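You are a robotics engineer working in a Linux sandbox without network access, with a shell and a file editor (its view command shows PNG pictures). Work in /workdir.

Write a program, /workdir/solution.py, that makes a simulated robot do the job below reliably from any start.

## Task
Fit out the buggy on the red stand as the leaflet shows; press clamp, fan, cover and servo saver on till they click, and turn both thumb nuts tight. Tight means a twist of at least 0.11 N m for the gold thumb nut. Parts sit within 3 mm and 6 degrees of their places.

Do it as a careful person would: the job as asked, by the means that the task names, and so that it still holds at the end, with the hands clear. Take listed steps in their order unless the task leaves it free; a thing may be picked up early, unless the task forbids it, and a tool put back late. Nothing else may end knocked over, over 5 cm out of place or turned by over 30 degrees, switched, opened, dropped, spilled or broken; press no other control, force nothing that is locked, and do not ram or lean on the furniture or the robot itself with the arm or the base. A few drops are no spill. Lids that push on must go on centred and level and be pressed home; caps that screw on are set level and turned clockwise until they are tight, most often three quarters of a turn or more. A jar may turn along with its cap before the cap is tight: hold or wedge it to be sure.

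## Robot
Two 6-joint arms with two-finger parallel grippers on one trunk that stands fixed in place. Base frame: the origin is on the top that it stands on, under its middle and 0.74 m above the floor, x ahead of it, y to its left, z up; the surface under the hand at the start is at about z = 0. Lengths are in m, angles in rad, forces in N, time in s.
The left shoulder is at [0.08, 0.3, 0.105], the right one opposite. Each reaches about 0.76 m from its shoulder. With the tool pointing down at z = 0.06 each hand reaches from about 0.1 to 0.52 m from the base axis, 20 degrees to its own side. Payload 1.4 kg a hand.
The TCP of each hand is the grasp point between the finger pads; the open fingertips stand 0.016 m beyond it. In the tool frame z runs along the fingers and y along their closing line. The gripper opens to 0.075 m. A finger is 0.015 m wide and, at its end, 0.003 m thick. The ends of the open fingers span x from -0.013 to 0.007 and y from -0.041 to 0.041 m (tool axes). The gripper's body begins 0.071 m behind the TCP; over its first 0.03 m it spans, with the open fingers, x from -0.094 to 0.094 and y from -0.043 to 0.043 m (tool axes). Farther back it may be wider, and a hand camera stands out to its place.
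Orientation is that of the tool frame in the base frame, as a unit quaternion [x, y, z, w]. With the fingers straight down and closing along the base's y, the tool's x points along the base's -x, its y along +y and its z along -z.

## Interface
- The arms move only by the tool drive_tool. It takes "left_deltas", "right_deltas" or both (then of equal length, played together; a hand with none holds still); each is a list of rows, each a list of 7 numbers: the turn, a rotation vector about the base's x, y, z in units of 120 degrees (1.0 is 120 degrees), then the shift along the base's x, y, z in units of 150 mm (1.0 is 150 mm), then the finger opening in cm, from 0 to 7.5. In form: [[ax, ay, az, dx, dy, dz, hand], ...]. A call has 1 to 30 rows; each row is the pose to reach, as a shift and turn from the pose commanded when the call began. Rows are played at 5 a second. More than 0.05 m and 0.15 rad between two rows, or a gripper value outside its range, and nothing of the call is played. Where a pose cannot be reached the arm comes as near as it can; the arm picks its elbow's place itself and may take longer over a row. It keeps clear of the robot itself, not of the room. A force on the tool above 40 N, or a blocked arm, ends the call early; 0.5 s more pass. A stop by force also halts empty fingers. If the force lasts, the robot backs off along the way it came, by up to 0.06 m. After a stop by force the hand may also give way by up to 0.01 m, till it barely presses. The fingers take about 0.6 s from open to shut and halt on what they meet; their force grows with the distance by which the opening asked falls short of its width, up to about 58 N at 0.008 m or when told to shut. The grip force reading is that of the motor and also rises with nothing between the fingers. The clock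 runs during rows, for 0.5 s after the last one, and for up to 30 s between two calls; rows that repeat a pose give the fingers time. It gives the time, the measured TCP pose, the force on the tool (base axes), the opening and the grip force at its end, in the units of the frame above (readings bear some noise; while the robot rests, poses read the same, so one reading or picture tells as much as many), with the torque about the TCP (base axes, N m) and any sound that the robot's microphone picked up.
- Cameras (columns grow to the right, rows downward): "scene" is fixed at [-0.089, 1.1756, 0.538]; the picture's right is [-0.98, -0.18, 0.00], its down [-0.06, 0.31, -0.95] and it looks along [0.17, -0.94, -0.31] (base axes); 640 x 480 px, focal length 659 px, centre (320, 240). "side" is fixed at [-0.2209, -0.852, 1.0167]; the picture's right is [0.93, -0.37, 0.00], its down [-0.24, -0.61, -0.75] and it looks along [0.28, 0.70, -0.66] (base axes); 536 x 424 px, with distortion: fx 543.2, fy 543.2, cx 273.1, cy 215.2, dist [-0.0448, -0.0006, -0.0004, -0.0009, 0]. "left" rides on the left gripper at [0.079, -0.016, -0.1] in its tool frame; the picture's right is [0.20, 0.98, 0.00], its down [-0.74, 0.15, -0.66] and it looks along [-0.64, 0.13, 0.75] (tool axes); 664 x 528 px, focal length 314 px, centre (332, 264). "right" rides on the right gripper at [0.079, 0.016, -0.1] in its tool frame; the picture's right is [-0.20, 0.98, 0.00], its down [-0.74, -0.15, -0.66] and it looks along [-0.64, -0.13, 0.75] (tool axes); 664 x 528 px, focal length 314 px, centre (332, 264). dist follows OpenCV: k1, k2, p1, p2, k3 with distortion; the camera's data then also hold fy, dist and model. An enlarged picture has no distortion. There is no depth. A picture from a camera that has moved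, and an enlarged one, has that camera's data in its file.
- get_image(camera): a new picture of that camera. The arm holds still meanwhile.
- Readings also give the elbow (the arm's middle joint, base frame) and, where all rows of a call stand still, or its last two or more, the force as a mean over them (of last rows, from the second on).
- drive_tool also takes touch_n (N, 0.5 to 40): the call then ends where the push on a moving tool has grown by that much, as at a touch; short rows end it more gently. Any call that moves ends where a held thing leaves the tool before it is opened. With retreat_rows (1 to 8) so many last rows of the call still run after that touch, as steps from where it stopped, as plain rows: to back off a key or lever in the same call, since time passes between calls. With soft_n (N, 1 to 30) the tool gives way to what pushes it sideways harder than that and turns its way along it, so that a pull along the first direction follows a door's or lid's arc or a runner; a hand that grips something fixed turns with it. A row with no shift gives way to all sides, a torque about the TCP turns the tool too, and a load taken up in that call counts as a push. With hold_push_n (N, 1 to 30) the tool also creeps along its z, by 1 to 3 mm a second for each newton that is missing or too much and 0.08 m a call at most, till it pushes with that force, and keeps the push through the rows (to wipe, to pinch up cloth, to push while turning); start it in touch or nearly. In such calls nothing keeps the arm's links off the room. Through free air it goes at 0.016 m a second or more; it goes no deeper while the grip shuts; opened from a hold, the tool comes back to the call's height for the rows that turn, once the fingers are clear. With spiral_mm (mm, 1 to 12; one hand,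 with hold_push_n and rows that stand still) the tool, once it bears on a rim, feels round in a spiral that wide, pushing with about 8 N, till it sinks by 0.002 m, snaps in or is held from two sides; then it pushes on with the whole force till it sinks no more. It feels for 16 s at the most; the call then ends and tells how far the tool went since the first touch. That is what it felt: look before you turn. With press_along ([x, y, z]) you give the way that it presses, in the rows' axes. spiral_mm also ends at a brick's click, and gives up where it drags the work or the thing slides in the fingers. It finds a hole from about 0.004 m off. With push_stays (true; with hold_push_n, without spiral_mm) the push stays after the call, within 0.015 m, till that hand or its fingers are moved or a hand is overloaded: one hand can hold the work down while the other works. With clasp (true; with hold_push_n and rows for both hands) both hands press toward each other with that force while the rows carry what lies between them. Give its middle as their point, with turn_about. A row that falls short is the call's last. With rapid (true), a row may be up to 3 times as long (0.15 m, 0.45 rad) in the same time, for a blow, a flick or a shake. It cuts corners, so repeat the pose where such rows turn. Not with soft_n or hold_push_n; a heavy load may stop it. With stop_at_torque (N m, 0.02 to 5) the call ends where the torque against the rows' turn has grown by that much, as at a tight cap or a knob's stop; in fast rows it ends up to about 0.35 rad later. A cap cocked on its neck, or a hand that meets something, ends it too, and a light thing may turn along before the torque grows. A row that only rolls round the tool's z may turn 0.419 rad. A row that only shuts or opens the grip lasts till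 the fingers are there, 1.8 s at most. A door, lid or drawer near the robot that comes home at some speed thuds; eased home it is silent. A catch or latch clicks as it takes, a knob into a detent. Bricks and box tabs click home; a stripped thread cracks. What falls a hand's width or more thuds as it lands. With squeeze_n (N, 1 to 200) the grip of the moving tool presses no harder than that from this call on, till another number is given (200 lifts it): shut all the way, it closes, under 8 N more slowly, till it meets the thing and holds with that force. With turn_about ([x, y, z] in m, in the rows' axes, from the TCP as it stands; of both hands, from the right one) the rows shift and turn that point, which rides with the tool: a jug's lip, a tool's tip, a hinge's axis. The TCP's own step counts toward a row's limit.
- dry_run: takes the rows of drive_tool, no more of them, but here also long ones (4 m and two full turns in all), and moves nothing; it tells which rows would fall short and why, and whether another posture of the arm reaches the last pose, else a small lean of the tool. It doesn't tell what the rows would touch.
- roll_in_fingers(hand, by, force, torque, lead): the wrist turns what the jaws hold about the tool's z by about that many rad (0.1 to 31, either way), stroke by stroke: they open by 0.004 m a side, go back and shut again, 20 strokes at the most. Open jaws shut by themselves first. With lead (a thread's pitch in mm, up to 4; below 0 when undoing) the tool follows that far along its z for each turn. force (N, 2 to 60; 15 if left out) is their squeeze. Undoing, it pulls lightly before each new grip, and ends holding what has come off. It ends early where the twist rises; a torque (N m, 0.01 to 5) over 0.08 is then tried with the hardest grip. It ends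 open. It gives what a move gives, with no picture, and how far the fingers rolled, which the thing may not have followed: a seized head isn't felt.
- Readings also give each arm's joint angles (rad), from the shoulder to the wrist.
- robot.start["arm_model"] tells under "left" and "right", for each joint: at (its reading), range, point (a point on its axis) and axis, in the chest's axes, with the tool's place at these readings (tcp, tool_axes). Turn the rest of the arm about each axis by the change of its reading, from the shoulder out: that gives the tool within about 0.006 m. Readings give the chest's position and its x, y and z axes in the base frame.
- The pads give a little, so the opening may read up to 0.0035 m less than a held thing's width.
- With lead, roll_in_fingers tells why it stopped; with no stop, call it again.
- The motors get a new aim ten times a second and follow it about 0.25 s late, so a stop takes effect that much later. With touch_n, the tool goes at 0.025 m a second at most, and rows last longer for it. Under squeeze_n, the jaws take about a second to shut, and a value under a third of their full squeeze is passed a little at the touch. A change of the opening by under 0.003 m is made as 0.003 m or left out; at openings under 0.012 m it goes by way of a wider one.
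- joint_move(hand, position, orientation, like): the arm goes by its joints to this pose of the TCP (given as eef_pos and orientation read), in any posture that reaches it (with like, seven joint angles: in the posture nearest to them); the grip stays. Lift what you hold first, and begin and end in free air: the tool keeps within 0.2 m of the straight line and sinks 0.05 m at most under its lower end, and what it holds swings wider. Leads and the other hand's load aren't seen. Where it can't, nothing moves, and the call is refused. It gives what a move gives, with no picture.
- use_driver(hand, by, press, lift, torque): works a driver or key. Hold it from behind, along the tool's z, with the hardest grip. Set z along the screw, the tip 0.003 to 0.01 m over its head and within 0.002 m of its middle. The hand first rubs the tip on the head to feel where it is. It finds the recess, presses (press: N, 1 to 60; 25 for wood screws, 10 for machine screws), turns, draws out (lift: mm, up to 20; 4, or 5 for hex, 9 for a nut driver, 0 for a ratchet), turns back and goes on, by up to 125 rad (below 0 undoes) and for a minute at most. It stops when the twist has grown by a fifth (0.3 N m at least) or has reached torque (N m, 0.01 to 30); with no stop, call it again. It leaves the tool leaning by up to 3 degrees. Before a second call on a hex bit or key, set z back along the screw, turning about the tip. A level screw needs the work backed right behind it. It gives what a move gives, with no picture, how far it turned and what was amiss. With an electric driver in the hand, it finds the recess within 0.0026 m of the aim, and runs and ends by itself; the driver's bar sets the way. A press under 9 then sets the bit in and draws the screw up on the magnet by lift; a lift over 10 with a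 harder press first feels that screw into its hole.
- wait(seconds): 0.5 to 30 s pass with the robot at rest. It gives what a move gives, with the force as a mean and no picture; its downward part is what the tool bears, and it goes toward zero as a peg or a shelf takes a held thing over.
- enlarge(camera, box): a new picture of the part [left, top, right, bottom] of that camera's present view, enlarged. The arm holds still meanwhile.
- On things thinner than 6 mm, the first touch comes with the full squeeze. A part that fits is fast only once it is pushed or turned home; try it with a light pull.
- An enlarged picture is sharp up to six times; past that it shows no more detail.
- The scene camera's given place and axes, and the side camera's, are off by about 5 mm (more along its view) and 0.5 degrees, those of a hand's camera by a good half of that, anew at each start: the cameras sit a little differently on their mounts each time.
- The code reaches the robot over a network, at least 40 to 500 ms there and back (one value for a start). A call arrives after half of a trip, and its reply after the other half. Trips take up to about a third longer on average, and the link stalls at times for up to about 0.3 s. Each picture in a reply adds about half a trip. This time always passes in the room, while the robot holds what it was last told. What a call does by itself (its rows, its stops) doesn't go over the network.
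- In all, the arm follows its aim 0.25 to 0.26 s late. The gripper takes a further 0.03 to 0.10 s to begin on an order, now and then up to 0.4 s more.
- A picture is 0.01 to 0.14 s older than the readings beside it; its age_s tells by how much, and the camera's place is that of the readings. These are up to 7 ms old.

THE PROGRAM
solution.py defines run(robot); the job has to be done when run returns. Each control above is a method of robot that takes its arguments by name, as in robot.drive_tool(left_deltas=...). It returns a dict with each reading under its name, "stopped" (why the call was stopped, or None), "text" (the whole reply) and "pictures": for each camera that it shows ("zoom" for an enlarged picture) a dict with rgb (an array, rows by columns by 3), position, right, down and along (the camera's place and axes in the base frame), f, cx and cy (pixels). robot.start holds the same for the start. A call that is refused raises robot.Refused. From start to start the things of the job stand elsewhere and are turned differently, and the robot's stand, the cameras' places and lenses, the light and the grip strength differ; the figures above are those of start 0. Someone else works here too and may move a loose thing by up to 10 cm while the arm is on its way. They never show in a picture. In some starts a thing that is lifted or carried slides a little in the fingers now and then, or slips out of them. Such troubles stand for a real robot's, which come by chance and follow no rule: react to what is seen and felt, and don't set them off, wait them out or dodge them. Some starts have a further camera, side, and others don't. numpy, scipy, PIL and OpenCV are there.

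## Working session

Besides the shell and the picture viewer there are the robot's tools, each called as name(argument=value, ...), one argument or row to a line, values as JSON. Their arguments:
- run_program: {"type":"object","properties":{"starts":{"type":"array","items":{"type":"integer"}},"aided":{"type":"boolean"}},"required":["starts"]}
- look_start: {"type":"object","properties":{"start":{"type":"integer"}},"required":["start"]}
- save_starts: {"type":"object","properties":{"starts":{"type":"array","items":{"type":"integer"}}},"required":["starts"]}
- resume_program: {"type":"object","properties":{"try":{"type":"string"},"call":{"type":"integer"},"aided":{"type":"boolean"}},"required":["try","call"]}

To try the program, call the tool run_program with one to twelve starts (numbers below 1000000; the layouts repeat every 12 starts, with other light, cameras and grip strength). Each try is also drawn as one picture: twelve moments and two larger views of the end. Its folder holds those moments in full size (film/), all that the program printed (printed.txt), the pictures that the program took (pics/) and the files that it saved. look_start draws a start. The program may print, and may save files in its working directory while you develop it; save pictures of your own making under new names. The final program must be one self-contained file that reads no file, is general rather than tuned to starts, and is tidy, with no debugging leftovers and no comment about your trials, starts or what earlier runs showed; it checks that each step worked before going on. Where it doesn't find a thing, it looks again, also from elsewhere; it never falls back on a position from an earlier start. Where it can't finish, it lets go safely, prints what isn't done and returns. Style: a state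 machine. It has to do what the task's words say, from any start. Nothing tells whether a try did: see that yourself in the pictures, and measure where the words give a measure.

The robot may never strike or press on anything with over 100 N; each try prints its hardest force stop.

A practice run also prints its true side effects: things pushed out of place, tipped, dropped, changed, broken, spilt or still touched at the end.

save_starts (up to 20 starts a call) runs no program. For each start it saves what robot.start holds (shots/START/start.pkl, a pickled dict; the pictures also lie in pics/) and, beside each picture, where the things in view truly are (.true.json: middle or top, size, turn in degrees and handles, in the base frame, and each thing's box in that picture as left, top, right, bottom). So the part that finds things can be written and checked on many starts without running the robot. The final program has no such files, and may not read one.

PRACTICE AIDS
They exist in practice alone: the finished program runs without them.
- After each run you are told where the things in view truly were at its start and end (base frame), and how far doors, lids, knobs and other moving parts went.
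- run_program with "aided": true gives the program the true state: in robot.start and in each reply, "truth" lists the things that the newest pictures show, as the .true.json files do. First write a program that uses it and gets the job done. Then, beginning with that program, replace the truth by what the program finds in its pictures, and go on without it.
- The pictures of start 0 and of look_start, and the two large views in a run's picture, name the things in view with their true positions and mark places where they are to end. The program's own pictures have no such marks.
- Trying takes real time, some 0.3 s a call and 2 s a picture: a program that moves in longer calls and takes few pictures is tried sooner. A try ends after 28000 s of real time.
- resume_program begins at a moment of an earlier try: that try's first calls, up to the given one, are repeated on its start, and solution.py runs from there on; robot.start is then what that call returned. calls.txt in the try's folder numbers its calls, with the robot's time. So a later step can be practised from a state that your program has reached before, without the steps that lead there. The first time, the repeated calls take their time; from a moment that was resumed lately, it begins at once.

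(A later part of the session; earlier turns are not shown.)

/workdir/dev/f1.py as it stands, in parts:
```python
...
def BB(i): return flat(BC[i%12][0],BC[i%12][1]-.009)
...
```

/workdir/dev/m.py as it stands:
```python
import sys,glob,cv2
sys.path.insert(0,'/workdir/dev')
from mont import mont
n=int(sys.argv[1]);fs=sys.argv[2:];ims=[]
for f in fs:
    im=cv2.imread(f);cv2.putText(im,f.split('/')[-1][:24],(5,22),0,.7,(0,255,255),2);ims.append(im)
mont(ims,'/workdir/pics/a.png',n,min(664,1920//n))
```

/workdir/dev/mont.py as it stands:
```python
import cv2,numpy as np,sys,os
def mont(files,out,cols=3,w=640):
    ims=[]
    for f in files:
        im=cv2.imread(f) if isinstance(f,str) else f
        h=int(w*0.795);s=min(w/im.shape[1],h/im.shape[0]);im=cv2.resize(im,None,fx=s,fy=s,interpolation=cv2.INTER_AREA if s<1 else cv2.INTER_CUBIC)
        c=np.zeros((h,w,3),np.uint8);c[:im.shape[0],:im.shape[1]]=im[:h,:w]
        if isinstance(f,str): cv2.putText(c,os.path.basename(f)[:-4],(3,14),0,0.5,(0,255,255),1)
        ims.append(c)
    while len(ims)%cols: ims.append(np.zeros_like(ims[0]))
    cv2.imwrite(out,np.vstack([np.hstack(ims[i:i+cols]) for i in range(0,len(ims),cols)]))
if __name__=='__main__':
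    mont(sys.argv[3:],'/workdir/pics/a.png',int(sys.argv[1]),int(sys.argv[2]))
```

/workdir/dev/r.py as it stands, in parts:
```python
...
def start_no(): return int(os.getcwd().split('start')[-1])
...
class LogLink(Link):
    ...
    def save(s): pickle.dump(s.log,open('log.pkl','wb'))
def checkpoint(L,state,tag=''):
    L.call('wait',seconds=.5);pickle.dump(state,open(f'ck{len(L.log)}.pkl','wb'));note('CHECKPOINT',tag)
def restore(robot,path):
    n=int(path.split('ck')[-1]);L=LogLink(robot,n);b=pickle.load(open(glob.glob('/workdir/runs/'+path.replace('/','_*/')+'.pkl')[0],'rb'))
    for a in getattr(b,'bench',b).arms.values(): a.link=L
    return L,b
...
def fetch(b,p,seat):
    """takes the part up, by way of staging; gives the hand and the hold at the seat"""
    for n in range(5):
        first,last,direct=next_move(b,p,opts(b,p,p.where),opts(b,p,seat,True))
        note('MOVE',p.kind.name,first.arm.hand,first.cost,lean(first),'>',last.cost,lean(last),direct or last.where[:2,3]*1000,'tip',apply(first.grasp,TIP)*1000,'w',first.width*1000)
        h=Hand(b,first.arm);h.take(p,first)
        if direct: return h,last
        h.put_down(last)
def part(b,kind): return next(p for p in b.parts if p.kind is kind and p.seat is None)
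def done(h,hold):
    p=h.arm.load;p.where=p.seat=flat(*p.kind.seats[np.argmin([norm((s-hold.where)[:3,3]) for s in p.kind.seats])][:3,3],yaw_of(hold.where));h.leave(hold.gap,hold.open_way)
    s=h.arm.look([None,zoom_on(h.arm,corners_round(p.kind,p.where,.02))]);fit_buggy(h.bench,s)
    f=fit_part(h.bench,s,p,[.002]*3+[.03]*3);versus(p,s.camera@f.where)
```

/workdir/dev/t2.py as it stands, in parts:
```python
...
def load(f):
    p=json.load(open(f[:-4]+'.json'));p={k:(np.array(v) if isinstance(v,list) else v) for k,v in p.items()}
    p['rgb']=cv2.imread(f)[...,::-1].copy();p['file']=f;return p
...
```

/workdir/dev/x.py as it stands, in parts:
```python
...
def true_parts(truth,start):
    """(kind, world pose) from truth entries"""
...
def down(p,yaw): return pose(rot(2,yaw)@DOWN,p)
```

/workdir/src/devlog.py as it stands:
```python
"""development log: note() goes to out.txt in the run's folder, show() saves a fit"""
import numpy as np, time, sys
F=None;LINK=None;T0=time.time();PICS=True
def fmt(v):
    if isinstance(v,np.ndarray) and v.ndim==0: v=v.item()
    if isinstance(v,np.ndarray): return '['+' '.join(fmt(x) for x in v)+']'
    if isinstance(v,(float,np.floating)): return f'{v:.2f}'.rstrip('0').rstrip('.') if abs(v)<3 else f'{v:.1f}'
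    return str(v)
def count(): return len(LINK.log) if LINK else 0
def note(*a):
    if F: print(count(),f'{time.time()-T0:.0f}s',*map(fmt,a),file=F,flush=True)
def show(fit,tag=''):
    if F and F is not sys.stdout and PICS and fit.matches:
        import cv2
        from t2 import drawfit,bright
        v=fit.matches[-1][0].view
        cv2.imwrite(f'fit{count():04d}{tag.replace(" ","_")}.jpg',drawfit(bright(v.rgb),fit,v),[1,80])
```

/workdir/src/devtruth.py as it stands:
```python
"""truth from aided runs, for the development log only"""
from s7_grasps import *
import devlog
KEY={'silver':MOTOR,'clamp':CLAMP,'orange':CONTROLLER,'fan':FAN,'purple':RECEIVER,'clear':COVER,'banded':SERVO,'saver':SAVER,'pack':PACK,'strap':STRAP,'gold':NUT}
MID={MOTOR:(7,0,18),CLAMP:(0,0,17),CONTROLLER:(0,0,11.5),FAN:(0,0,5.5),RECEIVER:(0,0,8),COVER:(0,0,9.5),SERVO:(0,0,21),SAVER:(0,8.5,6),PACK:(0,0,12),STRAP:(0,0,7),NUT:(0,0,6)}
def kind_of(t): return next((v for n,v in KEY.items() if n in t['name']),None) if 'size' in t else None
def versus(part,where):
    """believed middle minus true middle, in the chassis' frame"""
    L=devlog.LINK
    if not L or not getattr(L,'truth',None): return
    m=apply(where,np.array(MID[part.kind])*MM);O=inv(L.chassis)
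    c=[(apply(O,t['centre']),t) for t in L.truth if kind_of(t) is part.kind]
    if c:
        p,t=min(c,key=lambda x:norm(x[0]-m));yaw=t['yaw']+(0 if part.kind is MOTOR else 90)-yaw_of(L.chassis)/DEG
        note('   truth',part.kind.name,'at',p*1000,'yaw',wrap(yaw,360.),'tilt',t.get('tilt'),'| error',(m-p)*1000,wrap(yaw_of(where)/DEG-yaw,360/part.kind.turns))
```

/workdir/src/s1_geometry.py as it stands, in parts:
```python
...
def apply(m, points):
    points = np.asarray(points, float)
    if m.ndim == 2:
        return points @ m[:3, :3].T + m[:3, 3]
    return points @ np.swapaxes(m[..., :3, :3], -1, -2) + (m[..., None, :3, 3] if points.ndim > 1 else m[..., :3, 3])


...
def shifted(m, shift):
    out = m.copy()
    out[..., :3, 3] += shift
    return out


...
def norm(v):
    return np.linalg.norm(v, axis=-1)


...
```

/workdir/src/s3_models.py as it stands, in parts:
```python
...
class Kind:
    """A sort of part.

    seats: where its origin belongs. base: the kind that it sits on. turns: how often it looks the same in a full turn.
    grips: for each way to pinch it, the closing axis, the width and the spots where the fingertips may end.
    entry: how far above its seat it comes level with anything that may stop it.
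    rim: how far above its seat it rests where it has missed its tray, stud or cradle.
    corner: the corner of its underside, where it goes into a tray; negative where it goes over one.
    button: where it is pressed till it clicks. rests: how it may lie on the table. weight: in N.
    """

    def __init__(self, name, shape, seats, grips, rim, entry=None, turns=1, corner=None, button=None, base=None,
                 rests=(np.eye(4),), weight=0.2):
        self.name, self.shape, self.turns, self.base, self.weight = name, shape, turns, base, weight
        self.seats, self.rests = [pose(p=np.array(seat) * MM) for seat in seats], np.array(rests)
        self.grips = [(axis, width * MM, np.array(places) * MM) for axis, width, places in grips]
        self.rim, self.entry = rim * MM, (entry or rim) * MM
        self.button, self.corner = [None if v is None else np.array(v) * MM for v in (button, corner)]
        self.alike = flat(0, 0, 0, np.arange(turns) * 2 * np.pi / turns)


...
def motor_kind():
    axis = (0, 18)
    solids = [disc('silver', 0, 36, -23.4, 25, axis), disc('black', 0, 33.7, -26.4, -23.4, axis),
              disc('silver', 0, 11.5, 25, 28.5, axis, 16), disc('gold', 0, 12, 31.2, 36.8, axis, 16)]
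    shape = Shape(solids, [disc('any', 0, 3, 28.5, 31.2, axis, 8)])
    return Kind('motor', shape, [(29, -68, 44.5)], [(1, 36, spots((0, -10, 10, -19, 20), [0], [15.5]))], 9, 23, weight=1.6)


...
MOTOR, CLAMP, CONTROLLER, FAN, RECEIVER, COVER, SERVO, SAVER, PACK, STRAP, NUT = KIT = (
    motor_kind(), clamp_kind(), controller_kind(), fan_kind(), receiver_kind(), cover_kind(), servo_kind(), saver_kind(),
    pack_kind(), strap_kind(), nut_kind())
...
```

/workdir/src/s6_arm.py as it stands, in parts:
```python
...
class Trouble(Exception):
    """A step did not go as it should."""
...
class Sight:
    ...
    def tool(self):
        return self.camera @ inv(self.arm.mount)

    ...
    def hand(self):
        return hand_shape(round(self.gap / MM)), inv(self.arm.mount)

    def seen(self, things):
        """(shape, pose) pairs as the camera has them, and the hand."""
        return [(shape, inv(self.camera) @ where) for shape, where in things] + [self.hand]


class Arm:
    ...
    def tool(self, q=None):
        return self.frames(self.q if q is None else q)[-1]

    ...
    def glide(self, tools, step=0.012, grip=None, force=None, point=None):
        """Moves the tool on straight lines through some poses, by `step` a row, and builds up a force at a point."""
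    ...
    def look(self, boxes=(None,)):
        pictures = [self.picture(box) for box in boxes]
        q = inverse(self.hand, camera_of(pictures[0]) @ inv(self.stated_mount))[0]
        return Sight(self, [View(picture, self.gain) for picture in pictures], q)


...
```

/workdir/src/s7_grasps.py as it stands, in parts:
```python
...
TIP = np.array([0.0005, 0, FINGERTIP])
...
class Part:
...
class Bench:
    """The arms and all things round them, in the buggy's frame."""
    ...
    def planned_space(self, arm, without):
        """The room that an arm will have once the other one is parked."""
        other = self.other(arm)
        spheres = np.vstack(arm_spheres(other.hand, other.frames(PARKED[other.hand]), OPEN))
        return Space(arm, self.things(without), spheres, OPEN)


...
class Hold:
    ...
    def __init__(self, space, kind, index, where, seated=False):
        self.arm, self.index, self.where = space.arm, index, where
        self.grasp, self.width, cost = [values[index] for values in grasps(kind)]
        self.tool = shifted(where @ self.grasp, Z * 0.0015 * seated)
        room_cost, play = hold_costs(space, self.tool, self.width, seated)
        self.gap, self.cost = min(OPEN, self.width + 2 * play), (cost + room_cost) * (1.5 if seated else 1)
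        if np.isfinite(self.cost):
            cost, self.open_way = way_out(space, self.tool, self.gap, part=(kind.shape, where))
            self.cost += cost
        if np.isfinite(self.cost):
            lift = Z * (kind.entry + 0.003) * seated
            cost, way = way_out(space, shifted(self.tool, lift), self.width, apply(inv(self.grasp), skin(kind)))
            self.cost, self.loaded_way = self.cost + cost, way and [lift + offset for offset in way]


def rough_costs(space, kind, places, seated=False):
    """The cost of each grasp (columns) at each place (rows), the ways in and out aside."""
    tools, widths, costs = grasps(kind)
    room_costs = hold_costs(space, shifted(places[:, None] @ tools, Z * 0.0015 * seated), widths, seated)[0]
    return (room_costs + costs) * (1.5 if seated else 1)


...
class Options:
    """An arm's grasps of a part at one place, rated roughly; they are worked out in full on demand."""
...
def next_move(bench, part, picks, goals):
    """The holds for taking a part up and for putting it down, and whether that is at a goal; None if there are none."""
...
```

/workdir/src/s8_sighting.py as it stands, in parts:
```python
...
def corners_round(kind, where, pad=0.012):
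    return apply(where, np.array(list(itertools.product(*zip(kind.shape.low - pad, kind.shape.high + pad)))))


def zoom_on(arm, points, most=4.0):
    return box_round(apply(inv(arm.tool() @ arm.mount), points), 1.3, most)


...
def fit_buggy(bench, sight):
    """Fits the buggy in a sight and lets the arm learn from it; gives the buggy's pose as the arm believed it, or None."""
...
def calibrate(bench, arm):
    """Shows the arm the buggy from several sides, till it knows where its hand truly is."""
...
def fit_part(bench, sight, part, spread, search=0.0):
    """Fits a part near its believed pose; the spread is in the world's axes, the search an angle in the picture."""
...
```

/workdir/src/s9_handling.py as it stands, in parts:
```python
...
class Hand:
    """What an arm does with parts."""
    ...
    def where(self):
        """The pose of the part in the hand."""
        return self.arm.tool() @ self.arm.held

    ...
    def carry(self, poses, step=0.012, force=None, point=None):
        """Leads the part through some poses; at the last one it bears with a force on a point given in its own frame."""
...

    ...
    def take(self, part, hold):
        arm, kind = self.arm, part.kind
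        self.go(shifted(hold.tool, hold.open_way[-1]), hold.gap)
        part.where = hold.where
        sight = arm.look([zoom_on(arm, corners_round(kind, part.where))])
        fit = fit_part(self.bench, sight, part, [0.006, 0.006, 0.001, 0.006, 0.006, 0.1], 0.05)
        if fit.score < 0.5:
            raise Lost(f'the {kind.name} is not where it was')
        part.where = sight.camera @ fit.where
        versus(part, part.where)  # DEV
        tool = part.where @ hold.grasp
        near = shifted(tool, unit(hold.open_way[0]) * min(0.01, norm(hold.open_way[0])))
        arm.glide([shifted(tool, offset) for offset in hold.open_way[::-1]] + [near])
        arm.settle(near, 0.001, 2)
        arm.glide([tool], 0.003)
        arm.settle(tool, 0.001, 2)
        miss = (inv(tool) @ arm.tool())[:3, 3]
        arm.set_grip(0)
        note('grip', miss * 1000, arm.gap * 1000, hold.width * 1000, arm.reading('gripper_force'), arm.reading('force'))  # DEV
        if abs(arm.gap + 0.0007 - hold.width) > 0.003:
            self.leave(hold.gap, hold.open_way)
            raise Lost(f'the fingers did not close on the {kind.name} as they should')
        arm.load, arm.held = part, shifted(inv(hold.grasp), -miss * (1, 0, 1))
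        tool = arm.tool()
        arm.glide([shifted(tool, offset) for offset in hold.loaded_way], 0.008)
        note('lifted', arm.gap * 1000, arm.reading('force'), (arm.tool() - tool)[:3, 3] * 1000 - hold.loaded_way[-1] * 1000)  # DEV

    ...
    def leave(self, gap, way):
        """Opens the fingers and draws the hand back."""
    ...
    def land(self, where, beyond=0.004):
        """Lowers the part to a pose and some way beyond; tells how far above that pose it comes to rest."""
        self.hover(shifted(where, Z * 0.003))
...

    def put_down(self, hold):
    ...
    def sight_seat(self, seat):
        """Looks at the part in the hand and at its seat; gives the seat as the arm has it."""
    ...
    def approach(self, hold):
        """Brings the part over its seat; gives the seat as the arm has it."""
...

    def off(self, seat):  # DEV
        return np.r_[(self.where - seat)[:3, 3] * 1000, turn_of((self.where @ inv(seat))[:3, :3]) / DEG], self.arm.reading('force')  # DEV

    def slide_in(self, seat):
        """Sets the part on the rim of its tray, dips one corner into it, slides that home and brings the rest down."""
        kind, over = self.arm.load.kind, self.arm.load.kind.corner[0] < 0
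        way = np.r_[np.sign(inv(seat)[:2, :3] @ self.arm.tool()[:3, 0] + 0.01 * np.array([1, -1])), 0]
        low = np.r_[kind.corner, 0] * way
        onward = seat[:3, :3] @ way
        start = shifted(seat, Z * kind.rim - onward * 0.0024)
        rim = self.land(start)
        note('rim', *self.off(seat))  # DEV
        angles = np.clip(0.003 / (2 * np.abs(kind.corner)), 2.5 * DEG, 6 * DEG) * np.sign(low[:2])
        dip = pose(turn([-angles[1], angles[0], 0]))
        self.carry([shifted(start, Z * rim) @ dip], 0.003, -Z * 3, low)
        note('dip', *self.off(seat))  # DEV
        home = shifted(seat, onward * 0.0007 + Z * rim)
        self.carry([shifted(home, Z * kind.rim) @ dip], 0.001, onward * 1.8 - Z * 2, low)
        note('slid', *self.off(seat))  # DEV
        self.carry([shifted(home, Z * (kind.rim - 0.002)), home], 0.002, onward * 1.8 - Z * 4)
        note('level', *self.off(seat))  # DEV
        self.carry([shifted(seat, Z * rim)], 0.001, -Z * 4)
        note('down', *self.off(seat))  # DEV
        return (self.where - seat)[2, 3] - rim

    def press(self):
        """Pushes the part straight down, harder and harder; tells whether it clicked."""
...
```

resume_program(
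  try="013_start1",
  call=45,
  aided=true,
)

```text
start 1: the program crashed; ended at 137 s after 22 calls; force stops 0; side effects: none; picture: runs/014_start1/film.png
truly, at the start (base frame, m): silver buggy motor middle [0.455, 0.148, 0.018], turned -167.0 degrees; orange speed controller middle [0.244, 0.513, 0.012], turned -131.0 degrees; purple receiver middle [0.397, 0.503, 0.008], turned -142.0 degrees; red banded servo middle [0.103, 0.458, 0.021], turned 74.0 degrees; long stick pack middle [0.174, 0.192, 0.012], turned 21.0 degrees; blue battery strap middle [0.19, -0.003, 0.007], turned 2.0 degrees; red finned motor clamp middle [0.338, 0.099, 0.013], turned 31.0 degrees; black cooling fan middle [0.428, 0.413, 0.006], turned -154.0 degrees; clear receiver cover middle [0.351, 0.564, 0.01], turned -74.0 degrees; white servo saver middle [0.207, 0.367, 0.006], turned 165.0 degrees; gold thumb nut middle [0.128, 0.082, 0.006], turned -42.0 degrees; gold thumb nut middle [0.178, 0.471, 0.006], turned 115.0 degrees; brown spares carton left top flap middle [0.414, -0.285, 0.008], turned to 0.0 degrees (shut 90.0, open 0.0); brown spares carton front top flap middle [0.418, -0.315, 0.002], turned to 0.0 degrees (shut 90.0, open 0.0); brown spares carton left wall middle [0.332, -0.285, 0.008], turned to 2.0 degrees (shut 90.0, open 0.0); boxed bearings middle [0.392, -0.148, 0.012], turned -90.0 degrees
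truly, at the end (base frame, m): silver buggy motor middle [0.474, 0.234, 0.018], turned -80.0 degrees; orange speed controller middle [0.244, 0.513, 0.012], turned -131.0 degrees; purple receiver middle [0.397, 0.503, 0.008], turned -142.0 degrees; red banded servo middle [0.103, 0.458, 0.021], turned 74.0 degrees; long stick pack middle [0.174, 0.192, 0.012], turned 21.0 degrees; blue battery strap middle [0.19, -0.003, 0.007], turned 2.0 degrees; red finned motor clamp middle [0.338, 0.099, 0.013], turned 31.0 degrees; black cooling fan middle [0.428, 0.413, 0.006], turned -154.0 degrees; clear receiver cover middle [0.351, 0.564, 0.01], turned -74.0 degrees; white servo saver middle [0.207, 0.367, 0.006], turned 165.0 degrees; gold thumb nut middle [0.128, 0.082, 0.006], turned -42.0 degrees; gold thumb nut middle [0.178, 0.471, 0.006], turned 115.0 degrees; rear right buggy wheel middle [0.407, 0.165, 0.062], turned to -0.0 degrees (shut 0.0, open 360.0); buggy chassis middle [0.32, 0.304, 0.076], turned -90.0 degrees; buggy leaflet middle [0.635, 0.342, 0.133], turned -85.0 degrees; front right buggy wheel middle [0.407, 0.425, 0.062], turned to -0.0 degrees (shut 0.0, open 360.0)
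truly, parts that move: brown spares carton left top flap turns from 90 (shut) to 0 (open) degrees: 0 at the start, 0 to 0 on the way, 0 at the end; brown spares carton front top flap turns from 90 (shut) to 0 (open) degrees: 0 at the start, 0 to 0 on the way, 0 at the end; brown spares carton left wall turns from 90 (shut) to 0 (open) degrees: 2 at the start, 2 to 2 on the way, 2 at the end; front left buggy wheel turns from 0 (shut) to 360 (open) degrees: -0 at the start, -0 to -0 on the way, -0 at the end; front right buggy wheel turns from 0 (shut) to 360 (open) degrees: -0 at the start, -0 to -0 on the way, -0 at the end; brown spares carton back bottom flap turns from 90 (shut) to 0 (open) degrees: 0 at the start, 0 to 0 on the way, 0 at the end; rear left buggy wheel turns from 0 (shut) to 360 (open) degrees: -0 at the start, -0 to -0 on the way, -0 at the end; rear right buggy wheel turns from 0 (shut) to 360 (open) degrees: -0 at the start, -0 to -0 on the way, -0 at the end
Traceback (most recent call last):
  File "solution.py", line 6, in run
    h,hold=fetch(b,part(b,MOTOR),MOTOR.seats[0]);seat=h.approach(hold)
           ~~~~~^^^^^^^^^^^^^^^^^^^^^^^^^^^^^^^^
  File "/workdir/dev/r.py", line 51, in fetch
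    h=Hand(b,first.arm);h.take(p,first)
                        ~~~~~~^^^^^^^^^
  File "/workdir/src/s9_handling.py", line 43, in take
    raise Lost(f'the {kind.name} is not where it was')
s9_handling.Lost: the motor is not where it was
```

```bash
cd /workdir; cat runs/014*/out.txt
```

```text
45 7s MOVE motor left 0.52 6 > 0.04 6 [155.0 -55.0] tip [0 0 15.5] w 36.0
48 12s part motor 0.71 375 [-1.66 -1.54 -0.82] [-0.02 0.06 -0.54]
48 12s    truth motor at [135.0 -147.0 18.0] yaw -167.0 tilt 0 | error [-1.65 -1.47 -0.81] -0.54
52 14s grip [0.1 0.59 -0.66] 35.0 36.0 58.9 [-1.7 0.8 1.3]
53 15s lifted 35.0 [-2.2 0.2 -2.7] [0.53 -0.62 -0.88]
55 17s load motor 0.76 627 [-1.55 0.21 -1.66] [0.11 -0.61 0.49]
61 21s put down -1.51 [-0.8 -0.7 1.2]
64 23s MOVE motor left 0.16 0 > 0.34 0 True tip [0 0 15.5] w 36.0
67 26s part motor 0.48 628 [-0.53 1.06 0.27] [-0.38 -0.06 -0.02]
```

```bash
cd /workdir; python dev/m.py 3 runs/014*/fit*.jpg
```

```text
(no output)
```

View /workdir/pics/a.png

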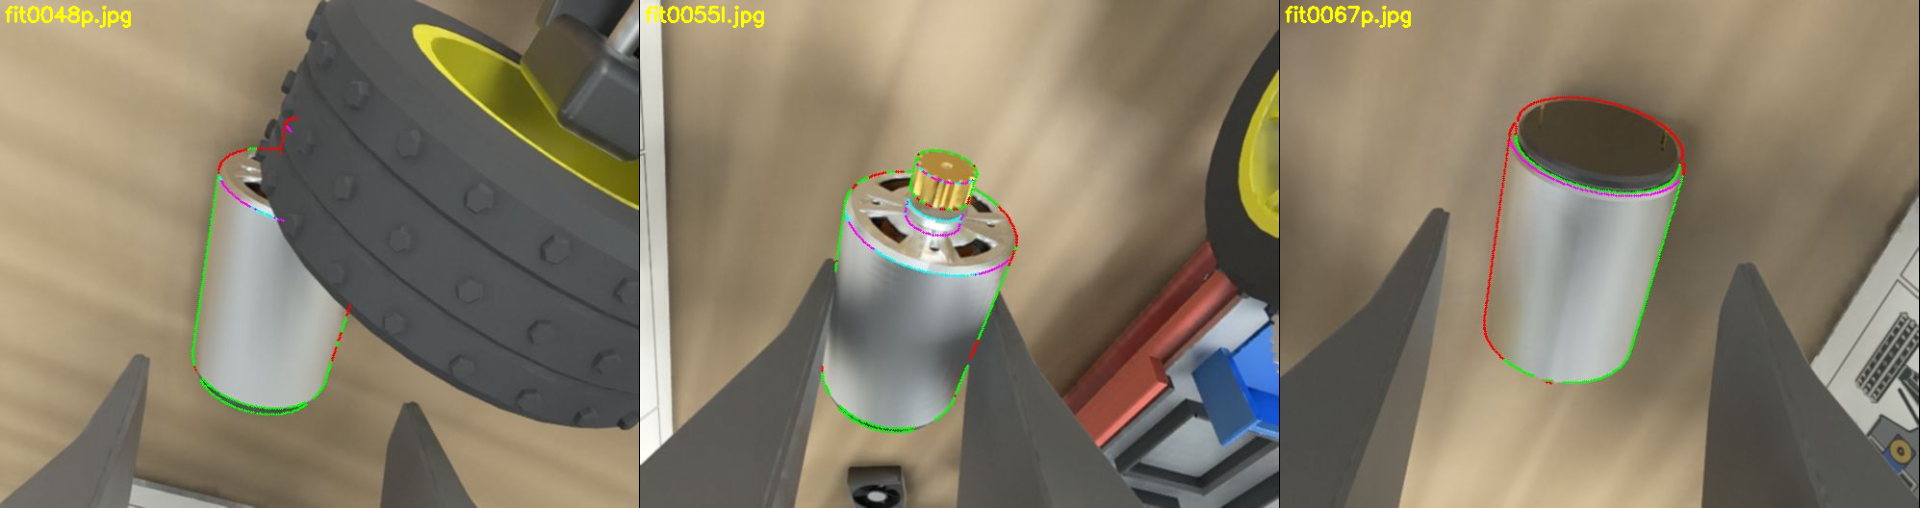

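```bash
cd /workdir; sed -i 's/        if fit.score < 0.5:\n            raise Lost/XX/' src/s9_handling.py; python - <<'E'
s=open('/workdir/src/s9_handling.py').read()
s=s.replace("        if fit.score < 0.5:\n            raise Lost","        if fit.score < 0.3:\n            raise Lost")
open('/workdir/src/s9_handling.py','w').write(s)
E
cat > solution.py <<'E'
import sys; sys.path.insert(0,'/workdir/dev')
from r import *
def run(robot):
    L,b=restore(robot,'013/ck45')
    try:
        h,hold=fetch(b,part(b,MOTOR),MOTOR.seats[0]);seat=h.approach(hold)
        note('landed',h.land(shifted(seat,Z*.003),.007)*1000,*h.off(seat));done(h,hold);checkpoint(L,b,'motor')
        h,hold=fetch(b,part(b,CLAMP),CLAMP.seats[0]);seat=h.approach(hold);checkpoint(L,(b),'clamp held')
        note('landed',h.land(shifted(seat,Z*.002))*1000,*h.off(seat));h.press();done(h,hold);checkpoint(L,b,'clamp')
        for k in CONTROLLER,FAN,RECEIVER,COVER,SERVO:
            h,hold=fetch(b,part(b,k),k.seats[0]);seat=h.approach(hold)
            for n in range(3):
                d=h.slide_in(seat);note('DROP left',d*1000)
                if d<k.rim*.4 or k.button is not None: break
                h.carry([shifted(h.where,Z*.006),shifted(seat,Z*(k.rim+.007))],.004);seat=h.sight_seat(hold.where)
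            if k.button is not None: h.press()
            done(h,hold);checkpoint(L,b,k.name)
    except Exception: traceback.print_exc(file=devlog.F)
    finally: L.save()
E
```

```text
(no output)
```

resume_program(
  try="013_start1",
  call=45,
  aided=true,
)

```text
start 1: the program ran to its end; ended at 151 s after 33 calls; force stops 0; side effects: none; picture: runs/015_start1/film.png
truly, at the start (base frame, m): silver buggy motor middle [0.455, 0.148, 0.018], turned -167.0 degrees; orange speed controller middle [0.244, 0.513, 0.012], turned -131.0 degrees; purple receiver middle [0.397, 0.503, 0.008], turned -142.0 degrees; red banded servo middle [0.103, 0.458, 0.021], turned 74.0 degrees; long stick pack middle [0.174, 0.192, 0.012], turned 21.0 degrees; blue battery strap middle [0.19, -0.003, 0.007], turned 2.0 degrees; red finned motor clamp middle [0.338, 0.099, 0.013], turned 31.0 degrees; black cooling fan middle [0.428, 0.413, 0.006], turned -154.0 degrees; clear receiver cover middle [0.351, 0.564, 0.01], turned -74.0 degrees; white servo saver middle [0.207, 0.367, 0.006], turned 165.0 degrees; gold thumb nut middle [0.128, 0.082, 0.006], turned -42.0 degrees; gold thumb nut middle [0.178, 0.471, 0.006], turned 115.0 degrees; brown spares carton left top flap middle [0.414, -0.285, 0.008], turned to 0.0 degrees (shut 90.0, open 0.0); brown spares carton front top flap middle [0.418, -0.315, 0.002], turned to 0.0 degrees (shut 90.0, open 0.0); brown spares carton left wall middle [0.332, -0.285, 0.008], turned to 2.0 degrees (shut 90.0, open 0.0); boxed bearings middle [0.392, -0.148, 0.012], turned -90.0 degrees
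truly, at the end (base frame, m): silver buggy motor middle [0.476, 0.234, 0.018], turned -80.0 degrees; orange speed controller middle [0.244, 0.513, 0.012], turned -131.0 degrees; purple receiver middle [0.397, 0.503, 0.008], turned -142.0 degrees; red banded servo middle [0.103, 0.458, 0.021], turned 74.0 degrees; long stick pack middle [0.174, 0.192, 0.012], turned 21.0 degrees; blue battery strap middle [0.19, -0.003, 0.007], turned 2.0 degrees; red finned motor clamp middle [0.338, 0.099, 0.013], turned 31.0 degrees; black cooling fan middle [0.428, 0.413, 0.006], turned -154.0 degrees; clear receiver cover middle [0.351, 0.564, 0.01], turned -74.0 degrees; white servo saver middle [0.207, 0.367, 0.006], turned 165.0 degrees; gold thumb nut middle [0.128, 0.082, 0.006], turned -42.0 degrees; gold thumb nut middle [0.178, 0.471, 0.006], turned 115.0 degrees; rear right buggy wheel middle [0.407, 0.165, 0.062], turned to -0.0 degrees (shut 0.0, open 360.0); buggy chassis middle [0.32, 0.304, 0.076], turned -90.0 degrees; buggy leaflet middle [0.635, 0.342, 0.133], turned -85.0 degrees; front right buggy wheel middle [0.407, 0.425, 0.062], turned to -0.0 degrees (shut 0.0, open 360.0)
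truly, parts that move: brown spares carton left top flap turns from 90 (shut) to 0 (open) degrees: 0 at the start, 0 to 0 on the way, 0 at the end; brown spares carton front top flap turns from 90 (shut) to 0 (open) degrees: 0 at the start, 0 to 0 on the way, 0 at the end; brown spares carton left wall turns from 90 (shut) to 0 (open) degrees: 2 at the start, 2 to 2 on the way, 2 at the end; rear left buggy wheel turns from 0 (shut) to 360 (open) degrees: -0 at the start, -0 to -0 on the way, -0 at the end; rear right buggy wheel turns from 0 (shut) to 360 (open) degrees: -0 at the start, -0 to -0 on the way, -0 at the end; front left buggy wheel turns from 0 (shut) to 360 (open) degrees: -0 at the start, -0 to -0 on the way, -0 at the end; brown spares carton back bottom flap turns from 90 (shut) to 0 (open) degrees: 0 at the start, 0 to 0 on the way, 0 at the end; brown spares carton back wall turns from 90 (shut) to 0 (open) degrees: 178 at the start, 178 to 178 on the way, 178 at the end
```

```bash
cd /workdir; tail -n +8 runs/015*/out.txt | cut -c1-200
```

```text
67 23s MOVE motor left 0.16 0 > 0.34 0 True tip [0 0 15.5] w 36.0
70 26s part motor 0.48 635 [-0.52 2.39 0.5] [-0.33 -0.05 0.04]
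70 26s    truth motor at [155.0 -60.0 18.0] yaw -80.0 tilt 0 | error [0.59 -0.61 0.54] -0.22
76 29s grip [0.41 -0.18 -1.44] 34.9 36.0 57.7 [1 -0.5 0.5]
77 30s    HEARD [] stopped in row 6 (left hand): the held thing left the tool; the commanded pose is now the measured one
Traceback (most recent call last):
  File "solution.py", line 6, in run
    h,hold=fetch(b,part(b,MOTOR),MOTOR.seats[0]);seat=h.approach(hold)
           ~~~~~^^^^^^^^^^^^^^^^^^^^^^^^^^^^^^^^
  File "/workdir/dev/r.py", line 51, in fetch
    h=Hand(b,first.arm);h.take(p,first)
                        ~~~~~~^^^^^^^^^
  File "/workdir/src/s9_handling.py", line 60, in take
    arm.glide([shifted(tool, offset) for offset in hold.loaded_way], 0.008)
    ~~~~~~~~~^^^^^^^^^^^^^^^^^^^^^^^^^^^^^^^^^^^^^^^^^^^^^^^^^^^^^^^^^^^^^^
  File "/workdir/src/s6_arm.py", line 214, in glide
    return self.follow(way, grip, 0 if force is None else self.bearing(way[-1], force, point))
           ~~~~~~~~~~~^^^^^^^^^^^^^^^^^^^^^^^^^^^^^^^^^^^^^^^^^^^^^^^^^^^^^^^^^^^^^^^^^^^^^^^^
  File "/workdir/src/s6_arm.py", line 205, in follow
    return self.play(commands + pushes, grip)
           ~~~~~~~~~^^^^^^^^^^^^^^^^^^^^^^^^^
  File "/workdir/src/s6_arm.py", line 196, in play
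    return self.rows(rows[1:], grip)
           ~~~~~~~~~^^^^^^^^^^^^^^^^
  File "/workdir/src/s6_arm.py", line 174, in rows
    raise Trouble(f'the {self.hand} arm stopped: {reply["stopped"]}')
s6_arm.Trouble: the left arm stopped: stopped in row 6 (left hand): the held thing left the tool; the commanded pose is now the measured one
```

```bash
cd /workdir; python - <<'E'
import pickle
L=pickle.load(open('runs/015_start1/log.pkl','rb'))
for e in L[-5:]:
    r=e['r'];t=[t for t in r.get('truth',[]) if 'motor' in t['name'] and 'silver' in t['name']]
    print(e['n'],e['name'],r['clock'],r['left_eef_pos'],r['left_opening'],r['left_gripper_force'],r['left_force'],t and (t[0]['centre'],t[0]['yaw'],t[0]['tilt']))
print(L[-2]['r']['text'][:400])
print([ [round(x,3) for x in row] for row in L[-2]['args']['left_deltas']])
E
ls runs/015_start1/film
```

```text
74 drive_tool 145.7 [0.4762, 0.2423, 0.0339] 0.05 0.1 [2.0, 0.6, -0.6] ([0.475, 0.235, 0.018], -80.0, 0)
75 drive_tool 146.9 [0.4753, 0.2427, 0.033] 0.05 0.1 [1.5, -0.4, 0.0] ([0.475, 0.235, 0.018], -80.0, 0)
76 drive_tool 148.5 [0.4752, 0.2425, 0.0327] 0.0349 57.7 [1.0, -0.5, 0.5] ([0.475, 0.235, 0.018], -80.0, 0)
77 drive_tool 150.2 [0.4768, 0.242, 0.0747] 0.0 44.9 [-1.5, 0.6, -2.5] ([0.476, 0.234, 0.018], -80.0, 0)
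78 joint_move 151.0 [0.4776, 0.242, 0.0741] 0.0 44.5 [-0.4, -1.0, -0.2] ([0.476, 0.234, 0.018], -80.0, 0)
clock: 150.2
left_eef_pos: [0.4768, 0.242, 0.0747]
left_orientation: [0.657, 0.753, -0.012, -0.016]
left_force: [-1.5, 0.6, -2.5]
left_wrist_torque: [-0.03, -0.07, -0.05]
left_opening: 0.0
left_gripper_force: 44.9
left_joint angles: [0.234, 0.71, 0.0, 1.066, 1.405, 1.566, -1.201]
left_elbow: [0.2469, 0.255, 0.3051]
right_eef_pos: [0.2223, -0.505, 0.3798]
right_orientation: [0.389, 0.801, -0.2, 0.4
[[-0.001, -0.004, -0.0, 0.006, -0.0, 0.107, 0.0], [-0.001, -0.004, -0.0, 0.005, 0.001, 0.157, 0.0], [-0.001, -0.004, -0.0, 0.004, 0.001, 0.207, 0.0], [-0.001, -0.004, -0.0, 0.003, 0.002, 0.257, 0.0], [-0.001, -0.004, -0.0, 0.002, 0.003, 0.307, 0.0], [-0.0, -0.003, -0.0, -0.0, 0.004, 0.347, 0.0]]
00_86s.png
01_101s.png
02_101s.png
03_107s.png
04_113s.png
05_120s.png
06_120s.png
07_127s.png
08_138s.png
09_147s.png
10_147s.png
11_151s.png
```

```bash
cd /workdir; python - <<'E'
s=open('src/s3_models.py').read()
s=s.replace("rests=(np.eye(4),), weight=0.2):","rests=(np.eye(4),), weight=0.2, drop=0):")
s=s.replace("self.rim, self.entry = rim * MM, (entry or rim) * MM","self.rim, self.entry, self.drop = rim * MM, (entry or rim) * MM, drop * MM")
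s=s.replace("rests: how it may lie on the table. weight: in N.","rests: how it may lie on the table. weight: in N.\n    drop: how far above its seat it is let go, where the fingers have no room further down.")
s=s.replace("[0], [15.5]))], 9, 23, weight=1.6)","[0], [13]))], 9, 23,\n                weight=1.6, drop=2.5)")
open('src/s3_models.py','w').write(s)
s=open('src/s7_grasps.py').read()
s=s.replace("self.tool = shifted(where @ self.grasp, Z * 0.0015 * seated)","self.tool = shifted(where @ self.grasp, Z * (kind.drop + 0.0015) * seated)")
s=s.replace("shifted(places[:, None] @ tools, Z * 0.0015 * seated)","shifted(places[:, None] @ tools, Z * (kind.drop + 0.0015) * seated)")
open('src/s7_grasps.py','w').write(s)
s=open('src/s9_handling.py').read()
s=s.replace('''    def off(self, seat):''','''    def seat(self, hold):
        """Puts the part in its place and makes it fast; the fingers stay on it."""
        kind = self.arm.load.kind
        way_in = {MOTOR: self.lay_in, CLAMP: self.clip_on, SAVER: self.slip_on, STRAP: self.slip_on, NUT: self.slip_on}
        seat = self.approach(hold)
        for _ in range(3):
            if way_in.get(kind, self.slide_in)(seat) and (kind.button is None or self.press()):
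                return
            self.carry([shifted(self.where, Z * 0.006), shifted(seat, Z * (kind.entry + 0.007))], 0.004)
            seat = self.sight_seat(hold.where)
        raise Trouble(f'the {kind.name} does not go into its place')

    def lay_in(self, seat):
        height = self.land(shifted(seat, Z * MOTOR.rim), MOTOR.rim - MOTOR.drop + 0.001) + MOTOR.rim
        note('laid', *self.off(seat))  # DEV
        return height < MOTOR.drop + 0.003

    def clip_on(self, seat):
        height = self.land(shifted(seat, Z * CLAMP.rim), 0.006)
        note('laid', *self.off(seat))  # DEV
        return height < 0.003

    def slip_on(self, seat):
        kind = self.arm.load.kind
        height = self.land(shifted(seat, Z * kind.rim), kind.rim + 0.002)
        note('laid', *self.off(seat))  # DEV
        return height < -kind.rim / 2

    def off(self, seat):''')
s=s.replace("        return (self.where - seat)[2, 3] - rim\n","        return kind.button is not None or (self.where - seat)[2, 3] - rim < 0.4 * kind.rim\n")
open('src/s9_handling.py','w').write(s)
E
cat > src/s11_job.py <<'E'
from s9_handling import *  # DEV

# ----------------------------------------------------------------------------------------------------------------------
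# The job, as a state machine: each state is a method that returns the next one
# ----------------------------------------------------------------------------------------------------------------------
STEPS = [(kind, seat) for kind in KIT for seat in kind.seats]
MOST_SETBACKS = 8


class Job:
    def __init__(self, link):
        self.bench = Bench({hand: Arm(link, hand) for hand in HANDS})
        self.step, self.setbacks = 0, 0
        self.part, self.hand, self.holds = None, None, None

    def run(self, state=None):
        state = state or self.locate
        while state:
            try:
                state = self.entering(state)  # DEV
                state = state and state()
            except Trouble as trouble:
                note('TROUBLE', trouble)  # DEV
                self.setbacks += 1
                state = self.recover if self.setbacks <= MOST_SETBACKS else self.give_up

    def entering(self, state):  # DEV
        return state  # DEV

    def options(self, where, seated=False):
        return [Options(self.bench.planned_space(arm, self.part), self.part.kind, where, seated)
                for arm in self.bench.arms.values()]

    def choose(self):
        if self.step == len(STEPS):
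            return self.finish
        kind, seat = STEPS[self.step]
        loose = [part for part in self.bench.parts if part.kind is kind and part.seat is None]
        if not loose:
            return self.search
        self.part = loose[0]
        move = next_move(self.bench, self.part, self.options(self.part.where), self.options(seat, True))
        if move is None:
            raise Trouble(f'there is no way to take the {kind.name}')
        *self.holds, self.direct = move
        first, last = self.holds  # DEV
        note('MOVE', kind.name, first.arm.hand, first.cost, np.arccos(min(1, -first.tool[2, 2])) / DEG, '>', last.cost, np.arccos(min(1, -last.tool[2, 2])) / DEG, self.direct or last.where[:2, 3] * 1000, 'tip', apply(first.grasp, TIP) * 1000, 'w', first.width * 1000)  # DEV
        self.hand = Hand(self.bench, self.holds[0].arm)
        return self.take

    def take(self):
        self.hand.take(self.part, self.holds[0])
        return self.seat if self.direct else self.stage

    def stage(self):
        self.hand.put_down(self.holds[1])
        return self.choose

    def seat(self):
        self.hand.seat(self.holds[1])
        return self.release

    def release(self):
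        hold = self.holds[1]
        self.part.where = hold.where
        self.hand.leave(hold.gap, hold.open_way)
        return self.check

    def check(self):
        arm, part = self.hand.arm, self.part
        sight = arm.look([None, zoom_on(arm, corners_round(part.kind, part.where, 0.02))])
        fit_buggy(self.bench, sight)
        fit = fit_part(self.bench, sight, part, [0.002] * 3 + [0.03] * 3)
        part.seat, part.where = part.where, sight.camera @ fit.where
        versus(part, part.where)  # DEV
        self.step, self.setbacks = self.step + 1, 0
        return self.choose

    def recover(self):
        arm = self.hand.arm
        if arm.load and arm.gap > self.holds[0].width - 0.004:
            self.hand.carry([shifted(self.hand.where, Z * 0.03)])
            return self.seat if self.direct else self.stage
        arm.load = None
        arm.glide([shifted(arm.tool(), Z * 0.02)])
        self.bench.parts.remove(self.part)
        return self.search

    def give_up(self):
        return None

    def finish(self):
        return None
E
cat >> dev/r.py <<'E'
from s11_job import *
class Aided(Job):
    stop=None;marks=('choose','seat')
    def entering(s,state):
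        n=state.__name__
        if s.stop and s.stop(s,n): checkpoint(devlog.LINK,(s,n),f'{n} {s.step}');return None
        if n in s.marks and not getattr(s,'resumed',0): checkpoint(devlog.LINK,(s,n),f'{n} {s.step}')
        s.resumed=0;return state
    def locate(s):
        for a in s.bench.arms.values(): a.origin=inv(BB(start_no()))
        for a in s.bench.arms.values(): calibrate(s.bench,a)
        return s.search
    def search(s):
        L=devlog.LINK;b=s.bench
        if b.parts:
            a=s.hand.arm;a.look([None]);T=L.truth
        else: T=list(L.seen.values())
        for k,w in true_parts(T,start_no()):
            if sum(p.kind is k for p in b.parts)<len(k.seats) and all(p.kind is not k or norm(p.middle-w[:3,3])>.015 for p in b.parts): b.parts.append(Part(k,w));note('found',k.name,w[:3,3]*1000)
        if not any(p.kind is STEPS[s.step][0] for p in b.parts): return None
        return s.choose
def go_on(robot,path=None,stop=None,cls=Aided):
    """runs the job from a checkpoint ('013/ck45') or from the start"""
    if path:
        n=int(path.split('ck')[-1]);L=LogLink(robot,n);D=pickle.load(open(glob.glob('/workdir/runs/'+path.replace('/','_*/')+'.pkl')[0],'rb'))
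        if isinstance(D,Bench): job=cls.__new__(cls);job.bench=D;job.step=job.setbacks=0;name='choose'
        else: job,name=D;job.__class__=cls
        for a in job.bench.arms.values(): a.link=L
        job.resumed=1
    else: L=LogLink(robot);job=cls(L);name='locate'
    cls.stop=staticmethod(stop) if stop else None
    try: job.run(getattr(job,name))
    except Exception: traceback.print_exc(file=devlog.F)
    finally: L.save()
    return job
E
cat > solution.py <<'E'
import sys; sys.path.insert(0,'/workdir/dev')
from r import *
def run(robot):
    go_on(robot,'013/ck45',lambda j,n:j.step==7 and n=='seat' or j.setbacks>2)
E
python -c "
import sys; sys.path.insert(0,'/workdir/dev')
import r"
```

```text
(no output)
```

resume_program(
  try="013_start1",
  call=45,
  aided=true,
)

```text
start 1: the program ran to its end; ended at 263 s after 106 calls; force stops 0; side effects: buggy clamp is still touched; buggy does not stay where it was left; picture: runs/016_start1/film.png
truly, at the start (base frame, m): silver buggy motor middle [0.455, 0.148, 0.018], turned -167.0 degrees; orange speed controller middle [0.244, 0.513, 0.012], turned -131.0 degrees; purple receiver middle [0.397, 0.503, 0.008], turned -142.0 degrees; red banded servo middle [0.103, 0.458, 0.021], turned 74.0 degrees; long stick pack middle [0.174, 0.192, 0.012], turned 21.0 degrees; blue battery strap middle [0.19, -0.003, 0.007], turned 2.0 degrees; red finned motor clamp middle [0.338, 0.099, 0.013], turned 31.0 degrees; black cooling fan middle [0.428, 0.413, 0.006], turned -154.0 degrees; clear receiver cover middle [0.351, 0.564, 0.01], turned -74.0 degrees; white servo saver middle [0.207, 0.367, 0.006], turned 165.0 degrees; gold thumb nut middle [0.128, 0.082, 0.006], turned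 -42.0 degrees; gold thumb nut middle [0.178, 0.471, 0.006], turned 115.0 degrees; brown spares carton left top flap middle [0.414, -0.285, 0.008], turned to 0.0 degrees (shut 90.0, open 0.0); brown spares carton front top flap middle [0.418, -0.315, 0.002], turned to 0.0 degrees (shut 90.0, open 0.0); brown spares carton left wall middle [0.332, -0.285, 0.008], turned to 2.0 degrees (shut 90.0, open 0.0); boxed bearings middle [0.392, -0.148, 0.012], turned -90.0 degrees
truly, at the end (base frame, m): silver buggy motor middle [0.354, 0.226, 0.079], turned 0.0 degrees; orange speed controller middle [0.244, 0.513, 0.012], turned -131.0 degrees; purple receiver middle [0.397, 0.503, 0.008], turned -142.0 degrees; red banded servo middle [0.103, 0.458, 0.021], turned 74.0 degrees; long stick pack middle [0.174, 0.192, 0.012], turned 21.0 degrees; blue battery strap middle [0.19, -0.003, 0.007], turned 2.0 degrees; red finned motor clamp middle [0.35, 0.226, 0.093], turned -90.0 degrees; black cooling fan middle [0.428, 0.413, 0.006], turned -154.0 degrees; clear receiver cover middle [0.351, 0.564, 0.01], turned -74.0 degrees; white servo saver middle [0.207, 0.367, 0.006], turned 165.0 degrees; gold thumb nut middle [0.128, 0.082, 0.006], turned -42.0 degrees; gold thumb nut middle [0.178, 0.471, 0.006], turned 115.0 degrees; buggy chassis middle [0.321, 0.303, 0.09], turned -91.0 degrees; rear right buggy wheel middle [0.406, 0.163, 0.08], turned to 0.0 degrees (shut 0.0, open 360.0); rear left buggy wheel middle [0.232, 0.165, 0.082], turned to 0.0 degrees (shut 0.0, open 360.0); front right buggy wheel middle [0.409, 0.423, 0.07], turned to 0.0 degrees (shut 0.0, open 360.0)
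truly, parts that move: brown spares carton left top flap turns from 90 (shut) to 0 (open) degrees: 0 at the start, 0 to 0 on the way, 0 at the end; brown spares carton front top flap turns from 90 (shut) to 0 (open) degrees: 0 at the start, 0 to 0 on the way, 0 at the end; brown spares carton left wall turns from 90 (shut) to 0 (open) degrees: 2 at the start, 2 to 2 on the way, 2 at the end; rear left buggy wheel turns from 0 (shut) to 360 (open) degrees: -0 at the start, -0 to -0 on the way, 0 at the end; rear right buggy wheel turns from 0 (shut) to 360 (open) degrees: -0 at the start, -0 to -0 on the way, 0 at the end; front left buggy wheel turns from 0 (shut) to 360 (open) degrees: -0 at the start, -0 to -0 on the way, 0 at the end; brown spares carton back bottom flap turns from 90 (shut) to 0 (open) degrees: 0 at the start, 0 to 0 on the way, 0 at the end; brown spares carton back wall turns from 90 (shut) to 0 (open) degrees: 178 at the start, 178 to 178 on the way, 178 at the end
```

```bash
cd /workdir; tail -n +8 runs/016*/out.txt | cut -c1-170
```

```text
65 20s CHECKPOINT choose 0
65 21s MOVE motor left 0 0 > 0.34 0 True tip [0 0 13.0] w 36.0
67 23s part motor 0.53 624 [-0.8 -0.28 0.13] [0.19 0.04 0.1]
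67 23s    truth motor at [154.0 -51.0 18.0] yaw 100.0 tilt 0 | error [-0.13 2.57 0.15] 0.11
70 25s grip [-0.24 0.54 -1.41] 35.0 36.0 57.4 [0.2 0 2.4]
71 26s lifted 35.0 [-3.5 0.1 -2.9] [-1.55 -0.31 -3.3]
72 26s CHECKPOINT seat 0
76 31s load motor 0.84 476 [-1.08 0.02 0.98] [0.05 -0.95 0.17]
76 32s buggy left 0.76 1279 [-0.04 -0.12 0.15 -6.3 0.4 -1.32]
76 32s    truth motor at [35.0 -68.0 93.0] yaw 0 tilt 1 | error [2.29 0.19 -1.18] -0.05
82 37s laid [-0.07 0.19 1.49 -0.16 -0.14 0.02] [0.3 -0.9 0.9]
87 40s buggy left 0.77 1392 [-1.55 -0.31 0.47 -2.37 5.1 -1.05]
87 40s part motor 0.85 397 [0.92 0.35 -1.05] [0.03 -1.14 0.45]
87 40s    truth motor at [34.0 -68.0 63.0] yaw 0 tilt 0 | error [2.56 0.39 -1.41] 0.45
88 41s CHECKPOINT choose 1
88 44s MOVE clamp right 1.58 36.0 > 1.58 36.0 [25.3 -230.0] tip [0 0 3.5] w 43.8
91 48s part clamp 0.81 491 [-2.84 0.09 -1.24] [0.14 0.1 0.42]
91 48s    truth clamp at [18.0 -196.0 13.0] yaw 121.0 tilt 90 | error [-2.73 0.15 -1.39] 6.0
96 51s grip [-0.21 0.24 -0.95] 42.3 43.8 58.5 [-1.1 -0.3 1.3]
97 51s lifted 42.3 [-0.3 0 -0.8] [-0.23 -0.41 -6.5]
99 54s load clamp 0.85 437 [-1.51 0.15 -1.78] [-0.01 0.16 -0.49]
105 58s put down -1.54 [-0.2 0.7 3.1]
109 60s CHECKPOINT choose 1
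109 61s MOVE clamp left 0 0 > 0.25 0 True tip [0 0 21.0] w 25.8
112 65s part clamp 1 391 [-5.7 -1.31 0.07] [0.11 -0.09 -0.39]
112 65s    truth clamp at [26.0 -229.0 17.0] yaw -180.0 tilt 0 | error [-0.91 -2.33 0.07] -0.26
117 67s grip [0.2 0.29 -0.28] 24.9 25.8 57.8 [-0.8 0.3 -0.1]
118 68s lifted 24.9 [0.2 0.3 -0.7] [1.4 1.37 -1.86]
119 69s CHECKPOINT seat 1
124 77s load clamp 0.87 342 [-0.46 0.24 0.29] [-0.1 -0.4 0.27]
124 77s buggy left 0.7 1281 [0.98 -0.04 -0.32 -0.23 -0.03 3.0]
124 77s    truth clamp at [29.0 -70.0 105.0] yaw -1 tilt 1 | error [-0.72 0.72 -1.03] 0.5
130 83s laid [-0.21 0.18 1.08 -0.06 0.03 0.05] [-0.5 0 2.8]
131 84s press 10 [-0.45 1.06 -0.85 0.35 0.23 -0.03] [-2.3 1 11.6] []
132 85s press 17 [-0.8 1.31 -1.14 0.25 0.33 -0.02] [-0.8 -1 16.5] []
133 86s    HEARD ['heard: snap'] None
133 86s press 24 [-0.95 0.59 -2.44 0.36 0.41 -0.06] [-1.3 0 21.1] ['heard: snap']
134 87s press 31 [-2.54 2.08 -5.8 0.52 1.25 0.14] [-0.1 -0.5 22.6] []
138 92s load clamp 0.92 335 [0.8 -0.12 -0.02] [0.56 1.6 -0.38]
138 92s buggy left 0.22 1204 [-2.44 -1.55 -1.32 -3.7 14.7 9.3]
138 92s TROUBLE the buggy is not where it was
140 94s CHECKPOINT seat 1
144 98s load clamp 0.91 332 [0.76 0.02 -0.09] [-0.05 1.47 -0.08]
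144 99s buggy left 0.18 1251 [-1.15 -2.69 2.23 -6.8 -8.0 5.7]
144 99s TROUBLE the buggy is not where it was
146 102s CHECKPOINT seat 1
150 106s load clamp 0.92 333 [0.53 0.08 0.01] [-0.11 1.18 -0.26]
150 106s buggy left 0.18 1283 [-0.92 -2.8 -1.58 -28.8 4.4 -3.6]
150 106s TROUBLE the buggy is not where it was
151 108s CHECKPOINT recover 1
```

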